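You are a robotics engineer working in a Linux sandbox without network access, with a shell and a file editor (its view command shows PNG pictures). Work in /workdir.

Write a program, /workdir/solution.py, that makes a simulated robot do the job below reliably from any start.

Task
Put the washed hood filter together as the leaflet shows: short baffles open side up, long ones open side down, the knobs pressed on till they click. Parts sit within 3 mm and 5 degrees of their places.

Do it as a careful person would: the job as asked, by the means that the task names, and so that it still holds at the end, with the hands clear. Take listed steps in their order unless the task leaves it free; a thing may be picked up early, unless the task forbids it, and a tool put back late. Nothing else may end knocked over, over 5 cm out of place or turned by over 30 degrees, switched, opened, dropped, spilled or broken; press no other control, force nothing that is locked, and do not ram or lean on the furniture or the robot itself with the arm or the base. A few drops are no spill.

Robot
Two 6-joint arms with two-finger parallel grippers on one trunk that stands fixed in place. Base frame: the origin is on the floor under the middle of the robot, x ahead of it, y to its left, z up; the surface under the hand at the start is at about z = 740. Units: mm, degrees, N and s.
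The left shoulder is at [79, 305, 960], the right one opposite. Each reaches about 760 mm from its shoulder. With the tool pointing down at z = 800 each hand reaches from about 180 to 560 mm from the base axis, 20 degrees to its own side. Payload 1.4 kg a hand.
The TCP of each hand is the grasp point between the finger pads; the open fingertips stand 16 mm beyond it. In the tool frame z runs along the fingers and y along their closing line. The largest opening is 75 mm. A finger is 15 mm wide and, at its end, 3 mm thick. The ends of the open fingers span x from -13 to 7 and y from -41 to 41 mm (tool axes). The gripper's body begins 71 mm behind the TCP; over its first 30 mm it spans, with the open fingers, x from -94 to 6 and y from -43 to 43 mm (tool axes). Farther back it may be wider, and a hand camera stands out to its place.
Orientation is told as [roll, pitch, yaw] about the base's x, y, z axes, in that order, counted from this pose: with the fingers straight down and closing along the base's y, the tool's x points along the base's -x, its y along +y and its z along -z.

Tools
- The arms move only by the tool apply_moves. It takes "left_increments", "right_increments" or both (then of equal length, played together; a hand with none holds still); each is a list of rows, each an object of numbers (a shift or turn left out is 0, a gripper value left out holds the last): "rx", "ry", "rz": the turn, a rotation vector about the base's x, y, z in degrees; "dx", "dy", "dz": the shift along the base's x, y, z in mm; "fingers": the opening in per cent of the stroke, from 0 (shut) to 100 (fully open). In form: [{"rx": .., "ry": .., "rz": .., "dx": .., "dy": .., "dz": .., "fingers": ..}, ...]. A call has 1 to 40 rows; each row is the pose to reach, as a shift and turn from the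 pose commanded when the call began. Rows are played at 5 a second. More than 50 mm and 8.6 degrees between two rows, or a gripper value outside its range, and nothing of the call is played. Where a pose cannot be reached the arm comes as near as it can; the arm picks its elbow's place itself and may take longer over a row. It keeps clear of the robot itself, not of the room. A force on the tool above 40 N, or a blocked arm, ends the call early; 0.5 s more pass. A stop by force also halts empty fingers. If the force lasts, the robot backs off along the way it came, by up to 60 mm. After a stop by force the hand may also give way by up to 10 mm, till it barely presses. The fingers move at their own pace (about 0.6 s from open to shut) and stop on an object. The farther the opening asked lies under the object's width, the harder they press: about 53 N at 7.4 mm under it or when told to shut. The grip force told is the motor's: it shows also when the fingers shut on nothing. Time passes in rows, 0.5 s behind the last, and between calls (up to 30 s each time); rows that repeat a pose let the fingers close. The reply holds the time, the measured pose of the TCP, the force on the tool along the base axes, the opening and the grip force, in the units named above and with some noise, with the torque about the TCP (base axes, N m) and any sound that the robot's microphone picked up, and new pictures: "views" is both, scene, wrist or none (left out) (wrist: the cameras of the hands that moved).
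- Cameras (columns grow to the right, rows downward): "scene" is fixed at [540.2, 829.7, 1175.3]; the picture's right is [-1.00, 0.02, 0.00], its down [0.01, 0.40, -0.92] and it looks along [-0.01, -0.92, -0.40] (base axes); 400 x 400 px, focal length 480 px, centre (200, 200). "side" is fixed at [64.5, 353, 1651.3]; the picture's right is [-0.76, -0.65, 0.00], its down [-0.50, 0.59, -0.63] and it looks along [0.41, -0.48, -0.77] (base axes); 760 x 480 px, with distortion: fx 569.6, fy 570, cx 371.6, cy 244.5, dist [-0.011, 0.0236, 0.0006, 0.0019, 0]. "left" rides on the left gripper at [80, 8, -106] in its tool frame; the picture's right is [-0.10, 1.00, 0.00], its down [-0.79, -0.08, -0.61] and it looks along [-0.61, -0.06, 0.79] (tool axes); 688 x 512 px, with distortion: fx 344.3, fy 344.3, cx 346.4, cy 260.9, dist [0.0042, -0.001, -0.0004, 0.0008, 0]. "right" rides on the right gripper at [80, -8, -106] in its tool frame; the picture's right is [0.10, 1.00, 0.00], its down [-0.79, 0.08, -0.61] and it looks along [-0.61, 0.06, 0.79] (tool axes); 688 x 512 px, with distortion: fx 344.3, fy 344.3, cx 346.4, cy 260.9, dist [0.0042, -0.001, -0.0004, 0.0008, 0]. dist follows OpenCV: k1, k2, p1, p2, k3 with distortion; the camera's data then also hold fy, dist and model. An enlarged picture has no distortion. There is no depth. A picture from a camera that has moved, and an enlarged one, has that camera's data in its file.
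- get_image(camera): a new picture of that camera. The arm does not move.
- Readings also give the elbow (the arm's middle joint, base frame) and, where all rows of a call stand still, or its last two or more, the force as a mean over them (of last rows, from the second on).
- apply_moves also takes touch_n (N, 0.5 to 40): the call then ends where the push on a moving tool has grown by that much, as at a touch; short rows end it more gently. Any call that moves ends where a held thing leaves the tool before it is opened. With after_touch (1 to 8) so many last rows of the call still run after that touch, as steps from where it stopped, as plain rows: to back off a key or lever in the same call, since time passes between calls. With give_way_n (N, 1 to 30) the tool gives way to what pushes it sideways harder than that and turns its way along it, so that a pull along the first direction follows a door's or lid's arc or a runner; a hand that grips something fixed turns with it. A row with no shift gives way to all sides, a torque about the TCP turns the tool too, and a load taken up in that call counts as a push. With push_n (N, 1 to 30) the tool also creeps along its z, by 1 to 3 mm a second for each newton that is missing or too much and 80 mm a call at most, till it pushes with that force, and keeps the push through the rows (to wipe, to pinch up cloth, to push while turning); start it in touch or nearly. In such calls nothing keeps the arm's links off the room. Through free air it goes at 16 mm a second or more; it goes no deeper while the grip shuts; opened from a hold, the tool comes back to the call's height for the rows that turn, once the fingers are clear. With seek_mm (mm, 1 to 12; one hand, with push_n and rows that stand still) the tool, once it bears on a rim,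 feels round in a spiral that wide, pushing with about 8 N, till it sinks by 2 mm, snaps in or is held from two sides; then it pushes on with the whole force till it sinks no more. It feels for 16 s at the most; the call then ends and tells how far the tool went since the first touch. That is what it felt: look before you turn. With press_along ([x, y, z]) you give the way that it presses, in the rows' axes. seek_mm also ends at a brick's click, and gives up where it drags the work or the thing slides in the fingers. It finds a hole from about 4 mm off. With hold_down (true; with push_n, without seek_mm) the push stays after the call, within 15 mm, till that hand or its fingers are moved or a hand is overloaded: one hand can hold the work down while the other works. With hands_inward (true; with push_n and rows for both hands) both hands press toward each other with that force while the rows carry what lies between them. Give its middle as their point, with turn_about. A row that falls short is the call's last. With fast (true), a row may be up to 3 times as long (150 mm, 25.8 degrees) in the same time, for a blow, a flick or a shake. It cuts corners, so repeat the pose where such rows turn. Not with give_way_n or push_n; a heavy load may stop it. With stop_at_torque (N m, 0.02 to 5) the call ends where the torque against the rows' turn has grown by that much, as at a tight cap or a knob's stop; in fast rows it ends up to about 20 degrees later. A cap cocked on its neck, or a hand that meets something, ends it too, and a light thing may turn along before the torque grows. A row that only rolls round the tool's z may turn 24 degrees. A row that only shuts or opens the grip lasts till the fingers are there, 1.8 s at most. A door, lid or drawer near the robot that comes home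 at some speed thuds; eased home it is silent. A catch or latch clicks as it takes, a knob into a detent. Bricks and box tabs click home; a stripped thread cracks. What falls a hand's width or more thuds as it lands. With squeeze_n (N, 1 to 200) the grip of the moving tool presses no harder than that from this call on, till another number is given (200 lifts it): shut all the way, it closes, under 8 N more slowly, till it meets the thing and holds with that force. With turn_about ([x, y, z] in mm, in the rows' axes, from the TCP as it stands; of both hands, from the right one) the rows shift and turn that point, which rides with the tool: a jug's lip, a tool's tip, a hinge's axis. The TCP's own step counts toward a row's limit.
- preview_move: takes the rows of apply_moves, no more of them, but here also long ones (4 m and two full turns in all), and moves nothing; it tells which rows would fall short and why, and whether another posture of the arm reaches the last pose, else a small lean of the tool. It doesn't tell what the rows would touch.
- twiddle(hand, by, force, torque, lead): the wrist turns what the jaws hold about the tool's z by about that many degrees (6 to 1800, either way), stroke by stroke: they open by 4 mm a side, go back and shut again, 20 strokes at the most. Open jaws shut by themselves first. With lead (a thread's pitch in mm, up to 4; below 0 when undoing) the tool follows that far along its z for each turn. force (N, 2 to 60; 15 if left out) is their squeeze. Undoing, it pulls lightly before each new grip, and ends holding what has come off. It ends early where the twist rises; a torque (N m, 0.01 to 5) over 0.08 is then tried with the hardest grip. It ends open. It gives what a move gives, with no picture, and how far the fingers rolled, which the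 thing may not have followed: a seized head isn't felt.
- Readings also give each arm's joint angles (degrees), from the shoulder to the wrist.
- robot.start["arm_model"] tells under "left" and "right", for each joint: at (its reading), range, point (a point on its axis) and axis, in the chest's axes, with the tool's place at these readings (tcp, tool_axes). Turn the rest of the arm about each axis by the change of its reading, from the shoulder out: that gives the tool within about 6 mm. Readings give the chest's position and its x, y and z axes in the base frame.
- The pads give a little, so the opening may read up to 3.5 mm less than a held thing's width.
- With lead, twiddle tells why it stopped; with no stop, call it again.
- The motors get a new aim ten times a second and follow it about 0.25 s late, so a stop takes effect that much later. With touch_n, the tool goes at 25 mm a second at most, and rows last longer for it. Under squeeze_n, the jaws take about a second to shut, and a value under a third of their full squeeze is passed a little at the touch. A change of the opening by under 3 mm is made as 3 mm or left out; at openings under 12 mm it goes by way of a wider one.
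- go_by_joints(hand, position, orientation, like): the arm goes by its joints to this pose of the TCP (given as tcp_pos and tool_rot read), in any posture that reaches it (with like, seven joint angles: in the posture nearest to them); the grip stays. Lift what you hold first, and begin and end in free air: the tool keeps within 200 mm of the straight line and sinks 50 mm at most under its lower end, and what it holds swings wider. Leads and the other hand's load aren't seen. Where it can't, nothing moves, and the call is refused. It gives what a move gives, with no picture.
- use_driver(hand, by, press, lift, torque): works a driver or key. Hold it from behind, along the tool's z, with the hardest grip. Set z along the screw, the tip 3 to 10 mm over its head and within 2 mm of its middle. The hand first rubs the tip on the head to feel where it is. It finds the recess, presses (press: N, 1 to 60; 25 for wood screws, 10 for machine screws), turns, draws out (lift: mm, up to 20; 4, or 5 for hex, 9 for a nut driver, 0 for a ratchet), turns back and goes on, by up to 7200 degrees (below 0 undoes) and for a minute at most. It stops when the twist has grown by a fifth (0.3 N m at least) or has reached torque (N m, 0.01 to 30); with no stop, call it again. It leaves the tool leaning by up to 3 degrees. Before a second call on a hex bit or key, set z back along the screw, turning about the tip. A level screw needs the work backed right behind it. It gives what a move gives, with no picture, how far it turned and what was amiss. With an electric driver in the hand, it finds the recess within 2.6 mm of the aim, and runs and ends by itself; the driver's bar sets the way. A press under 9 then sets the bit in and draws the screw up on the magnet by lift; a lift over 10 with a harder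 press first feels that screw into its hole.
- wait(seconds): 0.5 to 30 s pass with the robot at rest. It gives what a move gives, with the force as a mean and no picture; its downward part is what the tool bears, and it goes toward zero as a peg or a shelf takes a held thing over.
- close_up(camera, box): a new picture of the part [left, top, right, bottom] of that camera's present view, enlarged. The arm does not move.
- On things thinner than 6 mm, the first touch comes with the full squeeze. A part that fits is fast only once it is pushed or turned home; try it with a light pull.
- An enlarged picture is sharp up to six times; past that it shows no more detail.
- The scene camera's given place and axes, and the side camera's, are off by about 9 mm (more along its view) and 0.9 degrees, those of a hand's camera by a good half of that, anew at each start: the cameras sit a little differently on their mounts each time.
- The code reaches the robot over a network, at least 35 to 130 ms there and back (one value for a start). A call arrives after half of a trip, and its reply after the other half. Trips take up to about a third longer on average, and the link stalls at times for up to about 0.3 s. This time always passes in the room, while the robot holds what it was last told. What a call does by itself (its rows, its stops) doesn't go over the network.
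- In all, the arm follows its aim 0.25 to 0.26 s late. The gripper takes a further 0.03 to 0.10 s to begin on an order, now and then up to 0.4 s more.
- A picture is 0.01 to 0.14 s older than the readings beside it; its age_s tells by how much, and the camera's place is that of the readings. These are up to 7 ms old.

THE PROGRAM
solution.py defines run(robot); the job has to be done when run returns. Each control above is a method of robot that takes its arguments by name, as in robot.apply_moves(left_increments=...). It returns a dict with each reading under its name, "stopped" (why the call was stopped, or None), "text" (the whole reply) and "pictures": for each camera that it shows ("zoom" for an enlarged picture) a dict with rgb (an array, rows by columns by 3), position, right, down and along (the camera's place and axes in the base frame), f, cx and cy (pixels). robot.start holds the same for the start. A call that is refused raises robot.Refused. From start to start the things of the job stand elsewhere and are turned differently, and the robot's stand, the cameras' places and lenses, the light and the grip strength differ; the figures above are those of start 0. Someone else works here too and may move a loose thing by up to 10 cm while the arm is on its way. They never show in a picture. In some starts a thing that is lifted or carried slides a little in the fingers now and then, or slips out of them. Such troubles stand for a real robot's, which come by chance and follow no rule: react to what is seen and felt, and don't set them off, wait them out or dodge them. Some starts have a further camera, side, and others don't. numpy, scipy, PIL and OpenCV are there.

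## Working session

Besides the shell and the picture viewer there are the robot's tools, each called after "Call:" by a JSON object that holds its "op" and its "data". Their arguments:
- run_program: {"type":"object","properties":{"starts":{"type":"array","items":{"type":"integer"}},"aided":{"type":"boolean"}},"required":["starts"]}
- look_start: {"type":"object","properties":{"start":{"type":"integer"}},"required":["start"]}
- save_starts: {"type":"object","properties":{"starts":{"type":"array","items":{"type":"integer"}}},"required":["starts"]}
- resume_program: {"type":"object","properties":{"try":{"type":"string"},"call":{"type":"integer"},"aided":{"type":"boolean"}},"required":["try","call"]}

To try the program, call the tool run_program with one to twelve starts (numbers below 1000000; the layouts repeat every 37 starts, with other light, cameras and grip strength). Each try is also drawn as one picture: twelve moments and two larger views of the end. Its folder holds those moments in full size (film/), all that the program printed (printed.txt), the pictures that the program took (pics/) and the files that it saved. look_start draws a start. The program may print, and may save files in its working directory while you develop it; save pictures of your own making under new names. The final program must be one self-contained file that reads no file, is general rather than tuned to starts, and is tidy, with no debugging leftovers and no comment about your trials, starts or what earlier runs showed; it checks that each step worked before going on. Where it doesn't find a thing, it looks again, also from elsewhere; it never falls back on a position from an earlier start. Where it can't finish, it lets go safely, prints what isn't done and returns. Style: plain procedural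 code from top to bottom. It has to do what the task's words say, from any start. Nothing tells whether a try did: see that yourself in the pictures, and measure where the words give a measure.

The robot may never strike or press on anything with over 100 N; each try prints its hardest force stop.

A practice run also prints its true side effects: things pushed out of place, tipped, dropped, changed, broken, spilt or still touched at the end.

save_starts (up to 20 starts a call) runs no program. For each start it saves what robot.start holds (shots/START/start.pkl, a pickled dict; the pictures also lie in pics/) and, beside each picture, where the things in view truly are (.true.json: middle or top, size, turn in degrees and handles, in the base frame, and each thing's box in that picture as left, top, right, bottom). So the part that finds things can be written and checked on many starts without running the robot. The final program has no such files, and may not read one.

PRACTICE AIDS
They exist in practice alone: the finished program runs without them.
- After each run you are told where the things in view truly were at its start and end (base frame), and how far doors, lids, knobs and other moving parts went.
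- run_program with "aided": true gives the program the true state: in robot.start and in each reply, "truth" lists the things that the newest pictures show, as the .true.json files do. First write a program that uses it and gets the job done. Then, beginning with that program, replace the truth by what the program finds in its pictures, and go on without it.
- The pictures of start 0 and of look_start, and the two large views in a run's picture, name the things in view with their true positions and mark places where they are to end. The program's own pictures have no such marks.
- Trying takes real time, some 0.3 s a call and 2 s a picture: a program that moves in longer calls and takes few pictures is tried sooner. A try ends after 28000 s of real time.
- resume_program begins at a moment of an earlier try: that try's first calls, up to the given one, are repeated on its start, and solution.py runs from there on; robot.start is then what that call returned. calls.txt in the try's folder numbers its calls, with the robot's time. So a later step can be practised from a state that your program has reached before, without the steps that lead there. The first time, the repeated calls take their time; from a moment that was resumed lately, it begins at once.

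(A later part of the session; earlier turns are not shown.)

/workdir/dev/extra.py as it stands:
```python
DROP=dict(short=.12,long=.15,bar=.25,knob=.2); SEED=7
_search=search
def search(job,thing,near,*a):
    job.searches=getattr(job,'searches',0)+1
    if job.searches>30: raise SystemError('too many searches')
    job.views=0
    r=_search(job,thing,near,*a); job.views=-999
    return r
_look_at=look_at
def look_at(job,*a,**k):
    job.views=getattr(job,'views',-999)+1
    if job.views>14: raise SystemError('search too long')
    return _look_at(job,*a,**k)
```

View /workdir/dev/m.png

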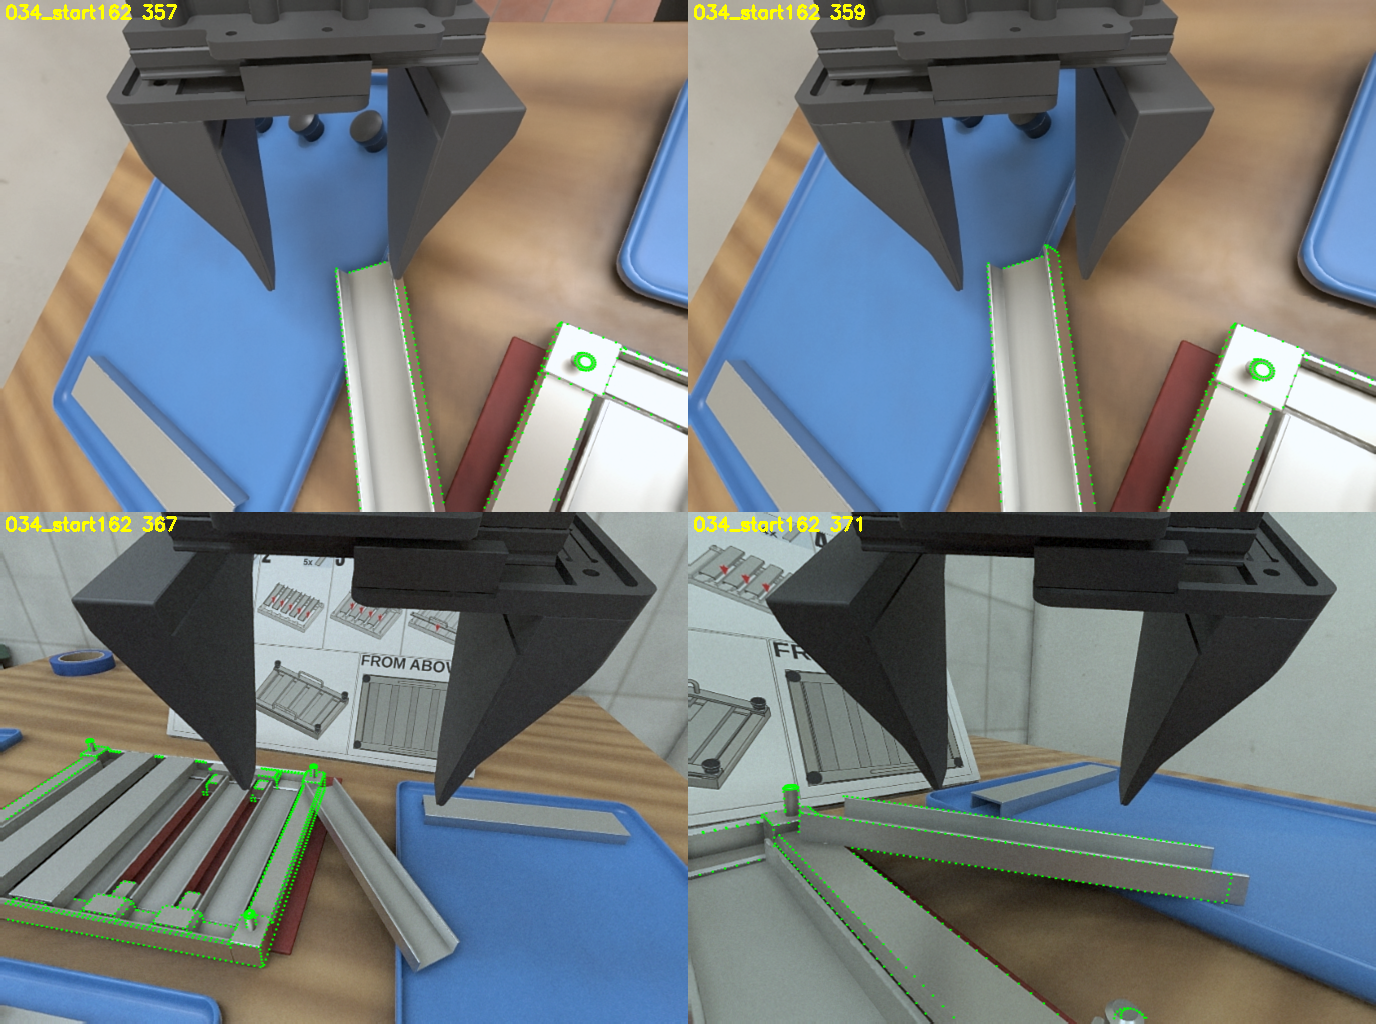

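```bash
cd /workdir; wc -l src/*.py; ls dev; head -3 dev/extra.py; cat dev/build.sh dev/mk.sh dev/e.sh
```

```text
  274 src/a_geometry.py
  448 src/b_vision.py
  184 src/b_w_find.py
  388 src/c_motion.py
  383 src/d_job.py
 1677 total
__pycache__
ba.py
ba0.py
base.py
bl.py
bl2.py
bs.py
bt.py
build.sh
cases
cc.py
cm.py
cm2.py
cn.py
dbg.py
dim.py
ds.py
e.sh
e1.py
e2.py
ed.py
ev.pkl
ev.py
ev0.py
ev1.pkl
ev1.py
ev2.py
ev3.py
ev4.py
ev5.py
ev6.py
ev7.py
ev8.py
exp_press.py
exp_seek.py
extra.py
extra_resume.py
extra_search.py
extra_std.py
fa.py
fallback_023.py
fing.py
fits.pkl
fits2.pkl
fm.py
fr.py
fr2.py
fric.py
fric2.py
fric3.py
good_033.py
gp.py
held.py
k1.py
k2.py
k3.py
k4.py
k5.py
k6.py
ke.py
kin.py
kn.py
lag.py
lag2.py
lag3.py
lag4.py
lag5.py
lay.py
ls1.py
lw.py
m.png
m1.png
m2.png
m3.png
m_bar.png
m_knob.png
m_long.png
m_short.png
main.py
main_015.py
mk.sh
near.pkl
old_main.py
pairs.py
pm.py
pm2.py
pr.py
prof.py
pv.py
q1.py
q2.py
q3.py
q4.py
q5.py
q6.py
q7.py
q8.py
q9.py
rows.py
rv.py
sl.py
src_010
src_017
stand.pkl
summ.py
t1.py
t2.py
t3.py
t3b.py
t4.py
t5.py
t6.py
t7.py
t8.py
t9.py
tr.py
vis.py
wrap.py
DROP=dict(short=.12,long=.15,bar=.25,knob=.2); SEED=7
_search=search
def search(job,thing,near,*a):
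#!/bin/bash
cd /workdir/src; cat a_*.py b_*.py c_*.py d_*.py > /workdir/dev/main.py 2>/dev/null
#!/bin/bash
# dev solution.py = main + wrapper
/workdir/dev/build.sh
{ cat /workdir/dev/main.py; cat <<'X'

_run = run
class _Mod:
    def __getattr__(s, k):
        try: return globals()[k]
        except KeyError: raise AttributeError(k)
    def __setattr__(s, k, v): globals()[k] = v
def run(robot):
    import sys; sys.path.insert(0, '/workdir/dev'); import wrap
    wrap.go(_Mod(), robot, _run)
X
cat /workdir/dev/extra.py 2>/dev/null; } > /workdir/solution.py
#!/bin/bash
cd /workdir/dev; PYTHONPATH=/workdir/dev:$PYTHONPATH python - && ./mk.sh && python -c "import main"
```

```bash
cd /workdir; cat src/d_job.py
```

```text
# ---------------------------------------------------------------- looking round

def look_at(job, hand, point, distance=300, facing=0.3):
    park(job, OTHER[hand])
    travel(job, hand, view_pose(job, hand, np.array([*point[:2], REST_Z + 10]), distance, facing), 75)
    shot = photo(job, hand)
    shot.has_frame = not job.frame.lost and track(job, shot, job.frame)
    return shot


def look_twice(job, shot, thing):
    """Where the picture may show a lost part, looks at that spot from another side, too."""
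    options = candidates(job, shot, thing)
    if options:
        x, y, _ = middle(options[0].pose, thing)
        second = look_at(job, shot.hand, (x, y + (60 if y > shot.eye[1, 3] else -60)), 260, 0)
        find_again(job, thing, [(shot, options), (second, candidates(job, second, thing))])


def search(job, thing, near, hands=HANDS):
    """Looks for a thing that is not where it was expected, from near to far."""
    hands = sorted((hand for hand in hands if not held_by(job, hand)), key=lambda hand: -SIDE[hand] * near[1])
    points = sorted(product((330, 450, 570, 680), range(-510, 600, 170)), key=lambda p: norm(p - near[:2]))
    views = [(hand, near) for hand in hands if SIDE[hand] * near[1] > -150]
    views += [(hand, point) for point in points for hand in hands if SIDE[hand] * point[1] >= 0]
    for hand, point in views:
        shot = look_at(job, hand, point)
        if thing is job.frame:
            find_frame(job, shot)
        elif thing.pose is None:
            enter_parts(job, shot)
        else:
            look_twice(job, shot, thing)
        if not thing.lost:
            return True
    return False


def survey(job):
    """Finds the frame, learns both arms' errors from it, and finds the parts. Gives what it misses."""
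    frame = job.frame
    for hand in HANDS:
        if frame.lost or not look_at(job, hand, frame.pose[:3, 3], 330).has_frame:
            frame.lost = True
            if not search(job, frame, np.array([550, 0]) if frame.pose is None else frame.pose[:3, 3], [hand]):
                return [frame]
        x, y = frame.pose[:2, 3]
        look_at(job, hand, (x, y), 230, 1)
        enter_parts(job, look_at(job, hand, (x - 210, y), 320))
        for ahead in (390, 500, 610):
            beside = [t.pose[1, 3] for t in known(job) if t.kind in BAFFLES and (t.pose[1, 3] - y) * SIDE[hand] > 0]
            enter_parts(job, look_at(job, hand, (ahead, np.mean(beside or [y + 350 * SIDE[hand]])), 320))
    for _ in job.things:
        for thing in [thing for thing in job.things if thing.lost][:1]:
            others = [other.pose[:3, 3] for other in known(job) if other.kind == thing.kind]
            if not search(job, thing, np.mean(others or [frame.pose[:3, 3]], axis=0)):
                return [thing]
    for thing in job.things:
        thing.home = thing.pose
    return [thing for thing in job.things if thing.lost]


def sight(job, hand, thing):
    """Finds a lying thing again from close by, or else gives it up as lost.

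    Where that has failed twice though the search showed the thing, the search is believed.
    """
    shot = photo(job, hand)
    if thing is not job.frame:
        track(job, shot, job.frame)
    if not track(job, shot, thing) and thing.unseen < 2:
        thing.unseen += 1
        lose(job, thing)
    return not thing.lost


def sits(job, thing, place):
    """Whether a part is seen to be in its place."""
    T = inv(job.frame.pose @ place) @ where(job, thing)
    return (np.abs(T[:3, 3]) < (3.2, 3.2, 3.8)).all() and (np.abs(T[1:3, 0]) < 0.04).all() and T[2, 2] > 0.985


# ---------------------------------------------------------------- handling parts

def approach(job, thing, plan, opening):
    """Brings the open fingers to the planned pose at a thing, looking twice on the way."""
    hand = plan.hand
    park(job, OTHER[hand])
    travel(job, hand, raised(drawn_back(where(job, thing) @ plan.grasp, 20), 30), opening)
    for distance in (20, 0):
        doubt(job, thing, (2, 2, 0.3, 0.3, 0.3, 0.5))
        if not sight(job, hand, thing):
            return False
        settle(job, hand, drawn_back(where(job, thing) @ plan.grasp, distance), 1.5, 3)
    thing.unseen = 0
    return True


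def holds(job, plan):
    """Whether the fingers have the part between them, and nothing besides."""
    width = job.reply[plan.hand + "_width"]
    return max(0.3, plan.width - 5) < width < 1.04 * plan.width + 0.4


def let_go(job, thing, plan):
    """Opens the fingers a little and draws them back, to where the camera sees the part."""
    hand = plan.hand
    set_fingers(job, hand, plan.width + FREE_GAP[thing.kind])
    out = drawn_back(tool(job, hand), 22 if tool(job, hand)[2, 2] < -0.35 else 90)
    back = -35 * np.r_[(out @ job.arms[hand].mount)[:2, 2], 0] * (thing.kind != "bar")
    up = raised(out, 18)
    move(job, hand, straight(tool(job, hand), out) + [up, at_safe_height(job, hand, pose(back) @ up)])


def pick(job, thing, plan):
    if not approach(job, thing, plan, plan.width + PICK_GAP[thing.kind]):
        return False
    set_fingers(job, plan.hand, 0)
    if not holds(job, plan):
        job.arms[plan.hand].misses.append(where(job, thing) @ plan.grasp)
        let_go(job, thing, plan)
        refute(job, thing)
        return False
    job.arms[plan.hand].plan = plan
    missed = between(plan.grasp, inv(where(job, thing)) @ tool(job, plan.hand)) * (1, 0, 1, 0, 1, 0)
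    suppose(job, thing, inv(plan.hold @ twist(missed)), (3, 1, 2.5, 1.5, 3, 1.2), plan.hand)
    return True


def line_up(job, thing, plan, goal, height, eyes):
    """Brings the held part this high over its goal, which is given in the frame's axes.

    False if the frame is not seen.
    """
    blind = 0
    for _ in range(6):
        shots = [photo(job, eye) for eye in eyes]
        if not any([track(job, shot, job.frame) for shot in shots]):
            blind += 1
            if blind == 3:
                return False
            doubt(job, job.frame, (4, 4, 0, 0, 0, 1.5))
        elif not any([track(job, shot, thing) for shot in shots]):
            doubt(job, thing, SLID)
        else:
            target = within_reach(job, thing, raised(job.frame.pose @ goal, height))
            off = between(target, where(job, thing))
            square = abs(off[5]) * thing.form.high[0] < 70 and norm(off[3:5]) < 2.5
            if square and norm(off[:2]) < 1.2 and -1.5 < off[2] < 5:
                break
            settle(job, plan.hand, raised(target, np.clip(off[2] - 1, 0, 2.5)) @ inv(thing.pose), 1.1, 2)
            doubt(job, thing, (0.3, 0, 0.3, 0, 0.3, 0))
        if not holds(job, plan):
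            break
    return True


def height_over(job, hand, T):
    return tool(job, hand)[2, 3] - T[2, 3]


def away_from(point, T):
    way = np.r_[T[:2, 3] - point[:2], 0]
    return way / norm(way)


def sweep(job, hand, T, way, ends, aside=0):
    """Slides the held part to and fro under a light push, till the tool sinks to T.

    The ends count from T along the way. Friction holds the soft arm back, so the command leads on
    till the readings show the distance covered.
    """
    out, gone = -3.5, 0
    for end in ends:
        sign = np.sign(end)
        while height_over(job, hand, T) > 4.5 and sign * (end - gone) > 0 and abs(out - gone) < 17 and abs(out) < 24:
            beside = pose(out * way + sign * aside * np.cross((0, 0, 1), way)) @ raised(T, height_over(job, hand, T))
            move(job, hand, straight(tool(job, hand), beside, 2.5), force=(0, 0, -4))
            out, gone = out + 4.3 * sign, (tool(job, hand) - T)[:3, 3] @ way
        out = gone - 7 * sign


def lower(job, hand, T, ends=()):
    """Lowers the tool to T, sliding between the ends where something bars the way. False if it stays too high."""
    move(job, hand, straight(tool(job, hand), T, 5))
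    if height_over(job, hand, T) < 2:
        return True
    if height_over(job, hand, T) < 9:
        bear_down(job, hand, 3)
    sweep(job, hand, T, away_from(shoulder(hand), T), ends)
    down = height_over(job, hand, T) < 4.5
    bear_down(job, hand, 0)
    return down


def press_on(job, hand, T, aside):
    """Slides the held knob over its stud till it sinks, then presses ever harder till it clicks.

    It slides along the camera's line of sight, where the pictures tell least.
    """
    way = away_from((T @ job.arms[hand].mount)[:3, 3], T)
    settle(job, hand, pose(-3.5 * way) @ raised(T, 11), 1, 3)
    job.heard = ""
    sweep(job, hand, T, way, (4.5, -6.5), aside)
    for newtons in range(8, 30, 4):
        off = (tool(job, hand) - T)[:3, 3]
        if "snap" in job.heard or norm(off[:2]) > 12 or not -12 < off[2] < 4.5:
            break
        bear_down(job, hand, newtons)
    bear_down(job, hand, 0)
    return "snap" in job.heard


def put_in(job, thing, plan):
    """Sets the held part into the frame, trying again where it rides up on something. False if it won't go in."""
    hand, kind, goal = plan.hand, thing.kind, plan.goal
    height = (26 if kind in BAFFLES else 42) - goal[2, 3]
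    eyes = [hand, OTHER[hand]] if kind == "bar" else [hand]
    nearer = 1.2 * (kind in ("long", "bar"))
    inward = -1.4 * np.sign(goal[1, 3]) if kind == "short" and abs(goal[1, 3]) > 90 else 0
    for aside in (0, 1, -2, 0, -1, 2):
        aimed = pose((-nearer, inward + aside * (kind != "knob"), 0)) @ goal
        hover = tool_for(job, thing, raised(job.frame.pose @ aimed, height + 10))
        if norm((hover - tool(job, hand))[:2, 3]) > 20:
            travel(job, hand, hover)
        else:
            move(job, hand, straight(tool(job, hand), hover))
        if kind == "bar" and holds(job, plan) and parked(job, OTHER[hand]):
            end = max(apply(job.frame.pose @ goal, [(-160, 0, 15), (160, 0, 15)]), key=lambda p: -p[1] * SIDE[hand])
            travel(job, OTHER[hand], view_pose(job, OTHER[hand], end, 250, 1), 75)
        if holds(job, plan) and not line_up(job, thing, plan, aimed, height, eyes):
            job.frame.lost = True
            if search(job, job.frame, job.frame.pose[:3, 3]):
                park(job, OTHER[hand])
                continue
            job.frame.lost = False
        if not holds(job, plan):
            return False
        seat = tool_for(job, thing, job.frame.pose @ aimed)
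        if press_on(job, hand, seat, 1.8 * aside) if kind == "knob" else lower(job, hand, seat, (-4, 4)):
            thing.fast = kind == "knob"
            leave_in_frame(job, thing, plan, goal, eyes[-1])
            return True
        doubt(job, thing, (1, 0.3, 1, 1, 2, 0.5))
        doubt(job, job.frame, (1, 1, 0, 0, 0, 0.3))
    return False


def leave_in_frame(job, thing, plan, T, eye):
    suppose(job, thing, T, (1.5, 1.5, 1.5, 2, 1.2, 0.7), "frame")
    doubt(job, job.frame, (1, 1, 0, 0, 0, 0.3))
    let_go(job, thing, plan)
    if not thing.fast:
        sight(job, eye, thing)
    park(job, OTHER[plan.hand])


def put_by(job, thing, plan, goal):
    """Sets the held part down beside the frame."""
    hand = plan.hand
    park(job, OTHER[hand])
    travel(job, hand, tool_for(job, thing, raised(goal, 15)))
    if holds(job, plan):
        shot = photo(job, hand)
        track(job, shot, job.frame)
        track(job, shot, thing)
        lower(job, hand, tool_for(job, thing, goal))
        suppose(job, thing, goal, (3, 3, 1, 1, 1, 2))
        let_go(job, thing, plan)
        if goal[2, 2] > 0.99:
            sight(job, hand, thing)
        else:
            lose(job, thing)


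def carry(job, thing, plan):
    """Picks a part up and sets it down as planned. One that won't go in is put back, to be taken anew."""
    goal, plan.goal = plan.goal, inv(job.frame.pose) @ plan.goal
    if not pick(job, thing, plan):
        return
    if not covers(job, job.frame, goal[:3, 3]):
        put_by(job, thing, plan, goal)
    elif not put_in(job, thing, plan) and holds(job, plan):
        if covers(job, job.frame, plan.start[:3, 3]):
            leave_in_frame(job, thing, plan, inv(job.frame.pose) @ where(job, thing), plan.hand)
        else:
            put_by(job, thing, plan, plan.start)
    if thing.holder in HANDS:
        lose(job, thing)


def drag(job, thing, plan):
    """Draws a thing nearer with the tips of the open fingers, pulling harder as long as it does not follow."""
    hand, distance, step = plan.hand, norm(plan.pull), 12 if thing is job.frame else 45
    if not approach(job, thing, plan, plan.opening):
        return
    start, way, gone, newtons = where(job, thing) @ plan.grasp, plan.pull / distance, 0, 0
    while gone < distance + 3 + newtons / 3 and newtons < 30:
        goal = pose(way * min(gone + step, distance + 12 + newtons / 3)) @ start
        if not move(job, hand, straight(tool(job, hand), goal), force=newtons * way if newtons else None):
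            break
        before, gone = gone, max(gone, (tool(job, hand) - start)[:3, 3] @ way)
        newtons += 4 * (gone - before < 4)
    bear_down(job, hand, 0)
    move(job, hand, straight(tool(job, hand), raised(pose(-4 * way) @ tool(job, hand), 50)))
    thing.pose = pose(way * max(gone - 6 - newtons / 3, 0)) @ thing.pose
    lose(job, thing)


# ---------------------------------------------------------------- the job

def fill(job, kind, place):
    """Brings a part of this kind to the place. True once it is seen to sit there."""
    loose = [thing for thing in job.things if thing.kind == kind and thing.place is None]
    thing = min(loose, key=lambda t: where(job, t)[0, 3] - 1000 * covers(job, job.frame, where(job, t)[:3, 3]))
    for _ in range(14):
        if thing.lost and not search(job, thing, thing.pose[:3, 3]):
            return False
        if thing.fast if kind == "knob" else sits(job, thing, place):
            suppose(job, thing, inv(job.frame.pose) @ where(job, thing), (1, 1, 1, 1, 1, 0.5), "frame")
            thing.place = place
            return True
        plan = next_step(job, thing, place)
        if plan.price == np.inf:
            refute(job, thing)
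        elif plan.goal is None:
            drag(job, thing, plan)
        else:
            carry(job, thing, plan)
    return False


def review(job, kind):
    """Looks whether all parts of this kind still sit in their places; those that do not are given up as lost."""
    doubtful = [thing for thing in job.things if thing.kind == kind and not thing.fast]
    for hand in sorted(HANDS, key=lambda hand: norm(tool(job, hand)[:2, 3] - job.frame.pose[:2, 3])):
        if doubtful:
            shot = look_at(job, hand, job.frame.pose[:3, 3], 270)
            doubtful = [thing for thing in doubtful if not (track(job, shot, thing) and sits(job, thing, thing.place))]
    for thing in doubtful:
        lose(job, thing)
    return not doubtful


def assemble(job):
    """Does the leaflet's steps in their order. Gives the reason why it had to stop, or None."""
    for thing in survey(job):
        return f"a {NAMES[thing.kind]} was not found"
    for _ in range(4):
        plan = frame_drag_plan(job)
        if not plan.pull.any():
            break
        drag(job, job.frame, plan)
        if not search(job, job.frame, job.frame.pose[:3, 3]):
            return "the frame was not found again"
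    for kind, places in PLACES.items():
        parts = [thing for thing in job.things if thing.kind == kind]
        supply = np.mean([thing.home[:3, 3] for thing in parts], axis=0)
        for last_round in (False, False, True):
            for place in sorted(places, key=lambda P: -norm((job.frame.pose @ P)[:3, 3] - supply)):
                if not any(thing.place is place for thing in parts) and not fill(job, kind, place):
                    return f"a {NAMES[kind]} could not be brought to its place"
            if last_round or review(job, kind):
                break
    return None


def run(robot):
    job = begin(robot)
    try:
        trouble = assemble(job)
    except (robot.Refused, np.linalg.LinAlgError) as error:
        trouble = f"a step failed ({error})"
        for hand, arm in job.arms.items():
            arm.command, arm.slack = joints(job, hand), 0
    for hand, arm in job.arms.items():
        if held_by(job, hand):
            put_by(job, held_by(job, hand), arm.plan, arm.plan.start)
        park(job, hand)
    missing = [NAMES[thing.kind] for thing in job.things[1:] if thing.place is None]
    print(f"Stopped because {trouble}. Not in place: {', '.join(missing)}." if trouble else "The filter is assembled.")
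```

```bash
cd /workdir; cat src/c_motion.py
```

```text
# ---------------------------------------------------------------- moving

BODY = hand_solids(75)[2:] + [solid(apply(pose((86, 0, -114), (0, -37, 0)), box(-14, 14, -22, 22, -14, 14).points))]
BODY_POINTS = np.vstack([s.points for s in BODY])
BALLS = np.array([(0, 0, -15, 65), (-45, 0, -80, 65), (-44, 0, -160, 55), (-44, 0, -230, 50), (80, 0, -110, 40)])
STAND = (168, 835)   # the robot's own body reaches this far ahead, up to this height
PARKING = {hand: pose((290, 420 * SIDE[hand], 940)) @ leaning(10) for hand in HANDS}
TIP_POINTS = np.array([(x, y, 16) for x in (-6.5, 6.5) for y in (-20, 20)])


def row_for(start, T, opening):
    names = ("dx", "dy", "dz", "rx", "ry", "rz")
    row = dict(zip(names, map(float, np.r_[T[:3, 3] - start[:3, 3], turn_of(T @ inv(start))])))
    return row if opening is None else dict(row, fingers=opening / 0.75)


def send(job, hand, rows):
    job.reply = listen(job, job.robot.apply_moves(**{hand + "_increments": rows}))
    if job.reply["stopped"]:
        job.arms[hand].command, job.arms[hand].slack = joints(job, hand), 0
    return not job.reply["stopped"]


def move(job, hand, poses, opening=None, force=None):
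    """Goes through these true poses. False if it was stopped.

    Each joint's command leads it by its friction (slack) and by what else it was last seen to trail (trim).
    With a force, the command lies so far beyond the poses that the tool exerts that force on what it touches.
    """
    arm = job.arms[hand]
    if force is None:
        arm.trim = np.clip(arm.command - arm.slack - joints(job, hand), -1.8, 1.8)
    path = [arm.command - arm.slack - arm.trim]
    for T in poses:
        q = aim(job, hand, T)
        q = np.clip(q if force is None else q + yielding(hand, q, force), LOWEST, HIGHEST)
        way = [forward(hand, p) for p in np.linspace(path[-1], q, 5)]
        steps = np.array([between(A, B) for A, B in zip(way, way[1:])])
        count = 4 * max(norm(steps[:, :3], axis=1).max() / 32, norm(steps[:, 3:], axis=1).max() / 5.8)
        path += list(np.linspace(path[-1], q, int(count) + 2)[1:])
    for first in range(1, len(path), 40):
        start, rows = forward(hand, arm.command), []
        for before, q in zip(path[first - 1:], path[first:first + 40]):
            arm.slack = np.clip(arm.slack + 4 * (q - before), -FRICTION, FRICTION)
            arm.command = q + arm.slack + arm.trim
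            rows.append(row_for(start, forward(hand, arm.command), opening))
        if not send(job, hand, rows):
            return False
    return True


def bear_down(job, hand, newtons):
    """Presses straight down where the tool is; with no newtons, takes all pressure off."""
    move(job, hand, [tool(job, hand)], force=(0, 0, -newtons))


def straight(A, B, step=10):
    d = between(A, B)
    count = int(norm(d[:3]) / step) + 1
    return [A @ twist(d * (i + 1) / count) for i in range(count)]


def settle(job, hand, T, tolerance, tries=4):
    """Moves straight to T and corrects until the readings agree. False if it was stopped."""
    for _ in range(tries):
        off = between(T, tool(job, hand))
        size = norm(off * (1, 1, 1, 1.5, 1.5, 1.5))
        if size < tolerance:
            break
        if not move(job, hand, straight(tool(job, hand), T @ twist(off * min(0.4, 0.7 / size)))):
            return False
    return True


def set_fingers(job, hand, opening):
    send(job, hand, [{"fingers": opening / 0.75}] * 2)


def held_by(job, hand):
    return next((thing for thing in known(job) if thing.holder == hand), None)


def drawn_back(T, distance):
    return T @ pose((0, 0, -distance))


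def at_safe_height(job, hand, T):
    """T, raised until the hand and its load pass over the frame and all that stands on it."""
    thing, points = held_by(job, hand), [BODY_POINTS, TIP_POINTS]
    if thing:
        points.append(apply(thing.pose, thing.form.corners))
    safe = REST_Z + 60 + 22 * any(other.kind == "bar" and other.holder == "frame" for other in job.things)
    return raised(T, max(0, safe - apply(T, np.vstack(points))[:, 2].min()))


def travel(job, hand, T, opening=None):
    """Goes up, over everything on the table, and down to T. There, in free air, the trim begins anew."""
    arm, start = job.arms[hand], tool(job, hand)
    over = [at_safe_height(job, hand, P) for P in (start, T)]
    way = [at_safe_height(job, hand, tool(job, hand, q)) for q in np.linspace(*(aim(job, hand, P) for P in over), 5)]
    move(job, hand, straight(start, over[0], 25) + way + straight(over[1], T, 20), opening)
    arm.command, arm.trim = joints(job, hand) + arm.slack, 0


def parked(job, hand):
    return norm(between(tool(job, hand), PARKING[hand])) < 45


def park(job, hand):
    if not parked(job, hand):
        travel(job, hand, PARKING[hand])


# ---------------------------------------------------------------- choosing poses

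def cheapest(options):
    return min(options, key=lambda option: option.price)


def clearance(q):
    return np.minimum(q - LOWEST, HIGHEST - q)


def gap(A, B):
    """About how far apart two grippers are."""
    a, b = apply(A, BALLS[:, :3]), apply(B, BALLS[:, :3])
    return (norm(a[:, None] - b, axis=2) - BALLS[:, 3] - BALLS[:, 3:]).min()


def strain(job, hand, T):
    """How near a pose takes an arm to the ends of its joints.

    Infinite beyond them, at the robot's stand, and where the other hand waits.
    """
    beyond = np.maximum(apply(T, BALLS[:, :3])[:, ::2] - STAND, 0)
    blocked = (norm(beyond, axis=1) < BALLS[:, 3]).any() or gap(T, PARKING[OTHER[hand]]) < 25
    if blocked or clearance(joints_for(hand, T)).min() < -6:
        return np.inf
    margin = clearance(aim(job, hand, T))
    return np.sum((12 / margin) ** 2) if margin.min() > 2.5 else np.inf


def within_reach(job, thing, T):
    """The pose T of a held part, tilted as little as need be for the arm to reach it, and no lower."""
    for lean in sorted(range(-14, 15), key=abs):
        P = pose(T[:3, 3], lean * job.frame.pose[:3, 1]) @ pose(-T[:3, 3]) @ T
        P = raised(P, apply(T, thing.form.corners)[:, 2].min() - apply(P, thing.form.corners)[:, 2].min())
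        if clearance(aim(job, thing.holder, P @ inv(thing.pose))).min() > 0.5:
            return P
    return T


def tool_for(job, thing, T):
    return within_reach(job, thing, T) @ inv(thing.pose)


def obstacles(job, but, T):
    """Points on the other things near T."""
    points = np.vstack([apply(where(job, thing), thing.form.points) for thing in known(job) if thing is not but])
    distance = norm(points - T[:3, 3], axis=1)
    return np.vstack([points[:1], points[::2][distance[::2] < 90], points[::5][distance[::5] < 260]])


def crowding(T, points, fingers):
    """A price for how close the gripper at T comes to the table and to these points."""
    local = apply(inv(T), points)
    room = min(apply(T, BODY_POINTS)[:, 2].min() - REST_Z - 6, -depth_in(BODY, local).max())
    return (np.inf if room < 3 else (6 / room) ** 2) + 6 * np.clip(depth_in(fingers, local).max() + 1, 0, 5)


def view_pose(job, hand, point, distance, facing=0.3):
    """A pose from which the hand's camera sees the point clear of the fingers and of the other hand.

    The hand faces straight ahead (0), away from its shoulder (1), or in between.
    """
    x, y, _ = point - shoulder(hand)
    options, other = [], tool(job, OTHER[hand])
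    for lean in range(-20, 45, 5):
        for more in (0, 40, 80, 130):
            for share in (facing, 1):
                T = spin(z=share * np.degrees(np.arctan2(y, x))) @ leaning(lean)
                T[:3, 3] = point - apply(T @ job.arms[hand].mount, (distance + more) * np.array([0, -0.29, 0.96]))
                T = at_safe_height(job, hand, T)
                price = min(strain(job, hand, T), 99 - lean) + (lean + 20) / 30 + more / 20 + 3 * share
                options.append(Record(price=price + max(0, 65 - gap(T, other)), pose=T))
    return cheapest(options).pose


PICK_GAP = {"short": 20.5, "long": 17, "bar": 22, "knob": 20}   # how much wider than a part the fingers come down
FREE_GAP = {"short": 11.5, "long": 8, "bar": 14, "knob": 14}    # and how much wider they open to let go


def tip_depth(lean):
    """How far the fingers' lowest corner lies under the TCP."""
    return 16 * np.cos(np.radians(lean)) + 6.5 * np.abs(np.sin(np.radians(lean)))


def pinch(price, width, point, roll, lean, depth):
    """A grasp, in a part's axes, whose fingertips reach this deep beyond the point."""
    return Record(price=price, width=width, pose=drawn_back(pose(point, (roll, 0, 0)) @ leaning(lean), 16 - depth))


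def grasps(kind):
    """The ways to hold a part that lies the right way up."""
    if kind == "knob":
        return [pinch(0.03 * abs(lean - 20), 22, (0, 0, 14), 0, lean, 9) for lean in (10, 20, 30, 38, 44, 49, 54)]
    if kind == "bar":
        return [pinch((roll / 50) ** 2 + abs(lean - 10) / 25 + abs(x) / 15, 5.6, (x, 0, 33.5), roll, lean, 9)
                for roll in (-60, -52, -42, -28, 0, 28, 42, 52, 60) for lean in (-20, -5, 10, 25) for x in (-20, 0, 20)]
    sides = [(1.4, -16.2), (1.4, 16.2)] if kind == "short" else [(33.7, 0)]
    return [pinch(abs(lean - 15) / 30 + abs(x + 25) / 30, width,
                  (x - 11 * np.sin(np.radians(lean)), y, 4 + tip_depth(lean)), 0, lean, 16)
            for lean in (0, 10, 20, 28, 35, 40) for x in (0, -25, -40, -50) for width, y in sides]


def righting_grasps(kind, upended):
    """The ways to hold a part that leans or lies on its side; a baffle on its back is taken by its end."""
    if kind == "knob":
        return [pinch(1 - depth / 6, 21, (0, 0, 12), 0, lean, depth)
                for lean in range(-165, 181, 15) for depth in (3, 6)]
    half, _, height = SHAPES[kind].high
    if kind == "bar":
        return [pinch(abs(lean) / 30, 5.5, (0, 0, 2.75), roll, lean, 2)
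                for roll in (-90, 90) for lean in (-15, 0, 15, 30)]
    if upended:
        return [pinch(0, 33.7, (half - 22, 0, height / 2), 180, lean, 0) for lean in (-32, -27, -22, -15)]
    return [pinch(abs(lean) / 30, width, (0, 0, height / 2), roll, lean, 0)
            for width, roll in ((height, -90), (33.7, 0), (height, 90)) for lean in (-15, 0, 15, 30)]


def likenesses(kind):
    """The turns that leave a part looking the same."""
    return [spin(z=angle) for angle in range(0, 360, 15 if kind == "knob" else 180)]


def reaches(job, hand, thing, T, options, spare):
    """For each grasp: the price of holding the part at T, and the best way round for it."""
    points, result = obstacles(job, thing, T), []
    floor = np.clip(apply(T, thing.form.corners)[:, 2].min(), REST_Z - 4, REST_Z) + 1
    swept = {width: [solid(np.vstack([a.points, b.points]))
                     for a, b in zip(finger_solids(width), finger_solids(width + spare))]
             for width in {grasp.width for grasp in options}}
    for grasp in options:
        best, fingers = (np.inf, T), swept[grasp.width]
        tips = np.vstack([finger.points for finger in fingers])
        for turned in (T @ S for S in likenesses(thing.kind)):
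            hold = turned @ grasp.pose
            price = strain(job, hand, hold) if apply(hold, tips)[:, 2].min() > floor else np.inf
            if price < best[0]:
                price = max(price, strain(job, hand, raised(hold, 45))) + crowding(hold, points, fingers)
                price += 5 * sum(norm(between(hold, missed)) < 14 for missed in job.arms[hand].misses)
                best = min(best, (price, turned), key=lambda option: option[0])
        result.append(best)
    return result


def carry_plan(hand, start, options, picks, drops, extra=0):
    """The cheapest grasp with which a hand takes a part at start and sets it down. Extra is paid on top."""
    prices = [grasp.price + take + drop for grasp, (take, _), (drop, _) in zip(options, picks, drops)]
    i = int(np.argmin(prices))
    return Record(price=prices[i] + extra, hand=hand, width=options[i].width, hold=options[i].pose,
                  grasp=inv(start) @ picks[i][1] @ options[i].pose, start=picks[i][1], goal=drops[i][1])


def rests(job, thing, place):
    """Free spots where one hand can leave a part for the other."""
    if thing.kind in BAFFLES:
        spots = [job.frame.pose @ P for P in PLACES[thing.kind] if P is not place and abs(P[1, 3]) < 90]
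        others = [other for other in known(job) if other.kind == thing.kind]
    else:
        spots = [bar.home @ pose((x, 0, 0)) for bar in job.things if bar.kind == "bar"
                 for x in ((-60, 0, 60) if thing.kind == "knob" else (0,))]
        others = [other for other in known(job) if other is not job.frame]
    return [T for T in spots if not any(covers(job, other, T[:3, 3]) for other in others if other is not thing)]


def route(job, thing, start, place):
    """The first leg of the cheapest way from start to the place, priced as a whole."""
    options, narrow = grasps(thing.kind), FREE_GAP[thing.kind]
    picks = {hand: reaches(job, hand, thing, start, options, PICK_GAP[thing.kind] - 4) for hand in HANDS}
    drops = {hand: reaches(job, hand, thing, job.frame.pose @ place, options, narrow) for hand in HANDS}
    plans = [carry_plan(hand, start, options, picks[hand], drops[hand]) for hand in HANDS]
    if cheapest(plans).price > 5:
        for rest in rests(job, thing, place):
            stops = {hand: reaches(job, hand, thing, rest, options, narrow) for hand in HANDS}
            onward = min(carry_plan(hand, rest, options, stops[hand], drops[hand]).price for hand in HANDS)
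            plans += [carry_plan(hand, start, options, picks[hand], stops[hand], 2 + onward) for hand in HANDS]
    return cheapest(plans)


def righting_turns(kind, upended):
    """How a part may be turned when it is let go, each with a price: to fall upright, or else onto its side."""
    if kind == "knob":
        return ([(0, pose())] + [(2, spin(z=yaw) @ spin(y=25)) for yaw in (-50, 0, 50)]
                + [(7, turn) for turn in TIPPED[kind][:-1:2]])
    if not upended:
        return [(abs(roll) / 15, spin(x=roll)) for roll in range(-45, 46, 15)]
    return [(pitch / 20, spin(z=yaw) @ spin(y=pitch)) for pitch in (55, 63, 70, 76) for yaw in range(0, 360, 30)]


def free_spots(job, thing):
    """Where a part has room to be set down: at the homes of parts about as long, a bar also along the emptied tray."""
    spots = [(2 if other.kind == thing.kind else 5, other.home) for other in job.things[1:]
             if other.form.high[0] + 20 > thing.form.high[0]]
    if thing.kind == "bar":
        homes = sorted((other.home for other in job.things if other.kind == "short"), key=lambda T: T[0, 3])
        spots.append((3, homes[2] @ spin(z=90)))
    if not covers(job, job.frame, middle(where(job, thing), thing), 30):
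        spots.append((5, levelled(where(job, thing), thing)))
    return [(price, T) for price, T in spots
            if depth_in(thing.form.solids, apply(inv(T), obstacles(job, thing, T))).max() < -6]


def righting_plan(job, thing):
    """The cheapest way to take a tipped part and set it down on a free spot.

    The fingers may come somewhat askew: as they close, they roll the part into line with them.
    """
    kind, start = thing.kind, where(job, thing)
    upended, spots, plans = kind in BAFFLES and start[2, 2] < -0.7, free_spots(job, thing), [Record(price=np.inf)]
    options, turns = righting_grasps(kind, upended), righting_turns(kind, upended)
    axis = pose((0, 0, 2.75 if kind == "bar" else 6.4))
    for hand in HANDS:
        for askew in (0,) if kind == "knob" else (0, -15, 15, -30, 30):
            picks = reaches(job, hand, thing, start @ axis @ spin(x=askew) @ inv(axis), options, FREE_GAP[kind])
            prices = np.array([price for price, _ in picks])
            usable = np.argsort(prices, kind="stable")[:max(1, (prices < 30).sum())]
            held, picks = [options[i] for i in usable], [picks[i] for i in usable]
            for (price, T), (more, turn) in product(spots, turns):
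                drops = reaches(job, hand, thing, raised(T, 1) @ lying(kind, turn), held, FREE_GAP[kind] / 2)
                across = max(0, -SIDE[hand] * T[1, 3])
                plans.append(carry_plan(hand, start, held, picks, drops, price + more + abs(askew) / 8 + across / 30))
    return cheapest(plans)


def hook_plan(job, thing, start, wall, opening):
    """The cheapest way to reach with the tips of the open fingers behind a wall that lies across start."""
    points, hooks = obstacles(job, thing, start), []
    for hand in HANDS:
        for lean in (20, 30, 36, 42, 46, 49, 52):
            beyond, height = 6 + 8 * np.tan(np.radians(min(lean, 46))), 5 + max(0, lean - 46) / 3
            T = start @ pose((wall + beyond, 0, height)) @ leaning(lean) @ pose((-6.5, 0, -16))
            price = min(strain(job, hand, T), 99 - lean - SIDE[hand] * T[1, 3] / 100) + lean / 40
            hooks.append(Record(price=price + crowding(T, points, finger_solids(opening)),
                                hand=hand, grasp=inv(where(job, thing)) @ T, opening=opening, goal=None))
    return cheapest(hooks)


def drag_plan(job, thing, place):
    """The cheapest way to draw a far baffle nearer and bring it to the place from there."""
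    level = thing.pose if thing.pose[2, 2] > 0.97 else levelled(thing.pose, thing)
    start = max((level @ spin(z=90) @ S for S in likenesses(thing.kind)), key=lambda T: T[0, 0])
    hollow = thing.pose[2, 2] * (1 if thing.kind == "short" else -1) > 0.97
    plan = hook_plan(job, thing, start, -15.5 if hollow else 17, 72)
    pulls = [-distance * np.r_[start[:2, 0], 0] for distance in (40, 70, 100, 130, 170)]
    prices = [route(job, thing, pose(pull) @ level, place).price + norm(pull) / 60 for pull in pulls]
    plan.price, plan.pull = min(plan.price, 50) + min(prices) + 2, pulls[int(np.argmin(prices))]
    return plan


def next_step(job, thing, place):
    """The cheapest way to get a part on toward its place: carried, set upright first, or drawn nearer first."""
    start = where(job, thing)
    upright = start[2, 2] > 0.7
    plan = route(job, thing, start, place) if upright else Record(price=np.inf)
    if plan.price > 6 and start[2, 2] < 0.97:
        plan = cheapest([plan, righting_plan(job, thing)])
    if plan.price > (8 if upright else 25) and thing.kind in BAFFLES and not covers(job, job.frame, start[:3, 3]):
        plan = cheapest([plan, drag_plan(job, thing, place)])
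    return plan


def frame_drag_plan(job):
    """How to draw the frame a little nearer, by its teeth, where the arms do not reach every stud."""
    def hardest(T):
        return max(min(strain(job, hand, T @ place @ S @ grasp.pose) for hand in HANDS
                       for S in likenesses("knob") for grasp in grasps("knob")[:-1]) for place in PLACES["knob"])

    start = max((job.frame.pose @ S for S in likenesses("frame")), key=lambda T: T[0, 0])
    plan = hook_plan(job, job.frame, start, -66.1, PITCH - 3)
    drawn = norm((job.frame.pose - job.frame.home)[:2, 3])
    distance = min((d for d in (0, 10, 20, 30, 38) if d == 0 or d + drawn < 39),
                   key=lambda d: min(hardest(start @ pose((5 - d, 0, 0))), 200 - 3 * d)
                   + (d > 0) * (1 + d / 5 + 12 * (d + drawn > 31)))
    plan.pull = -distance * np.r_[start[:2, 0], 0]
    return plan
```

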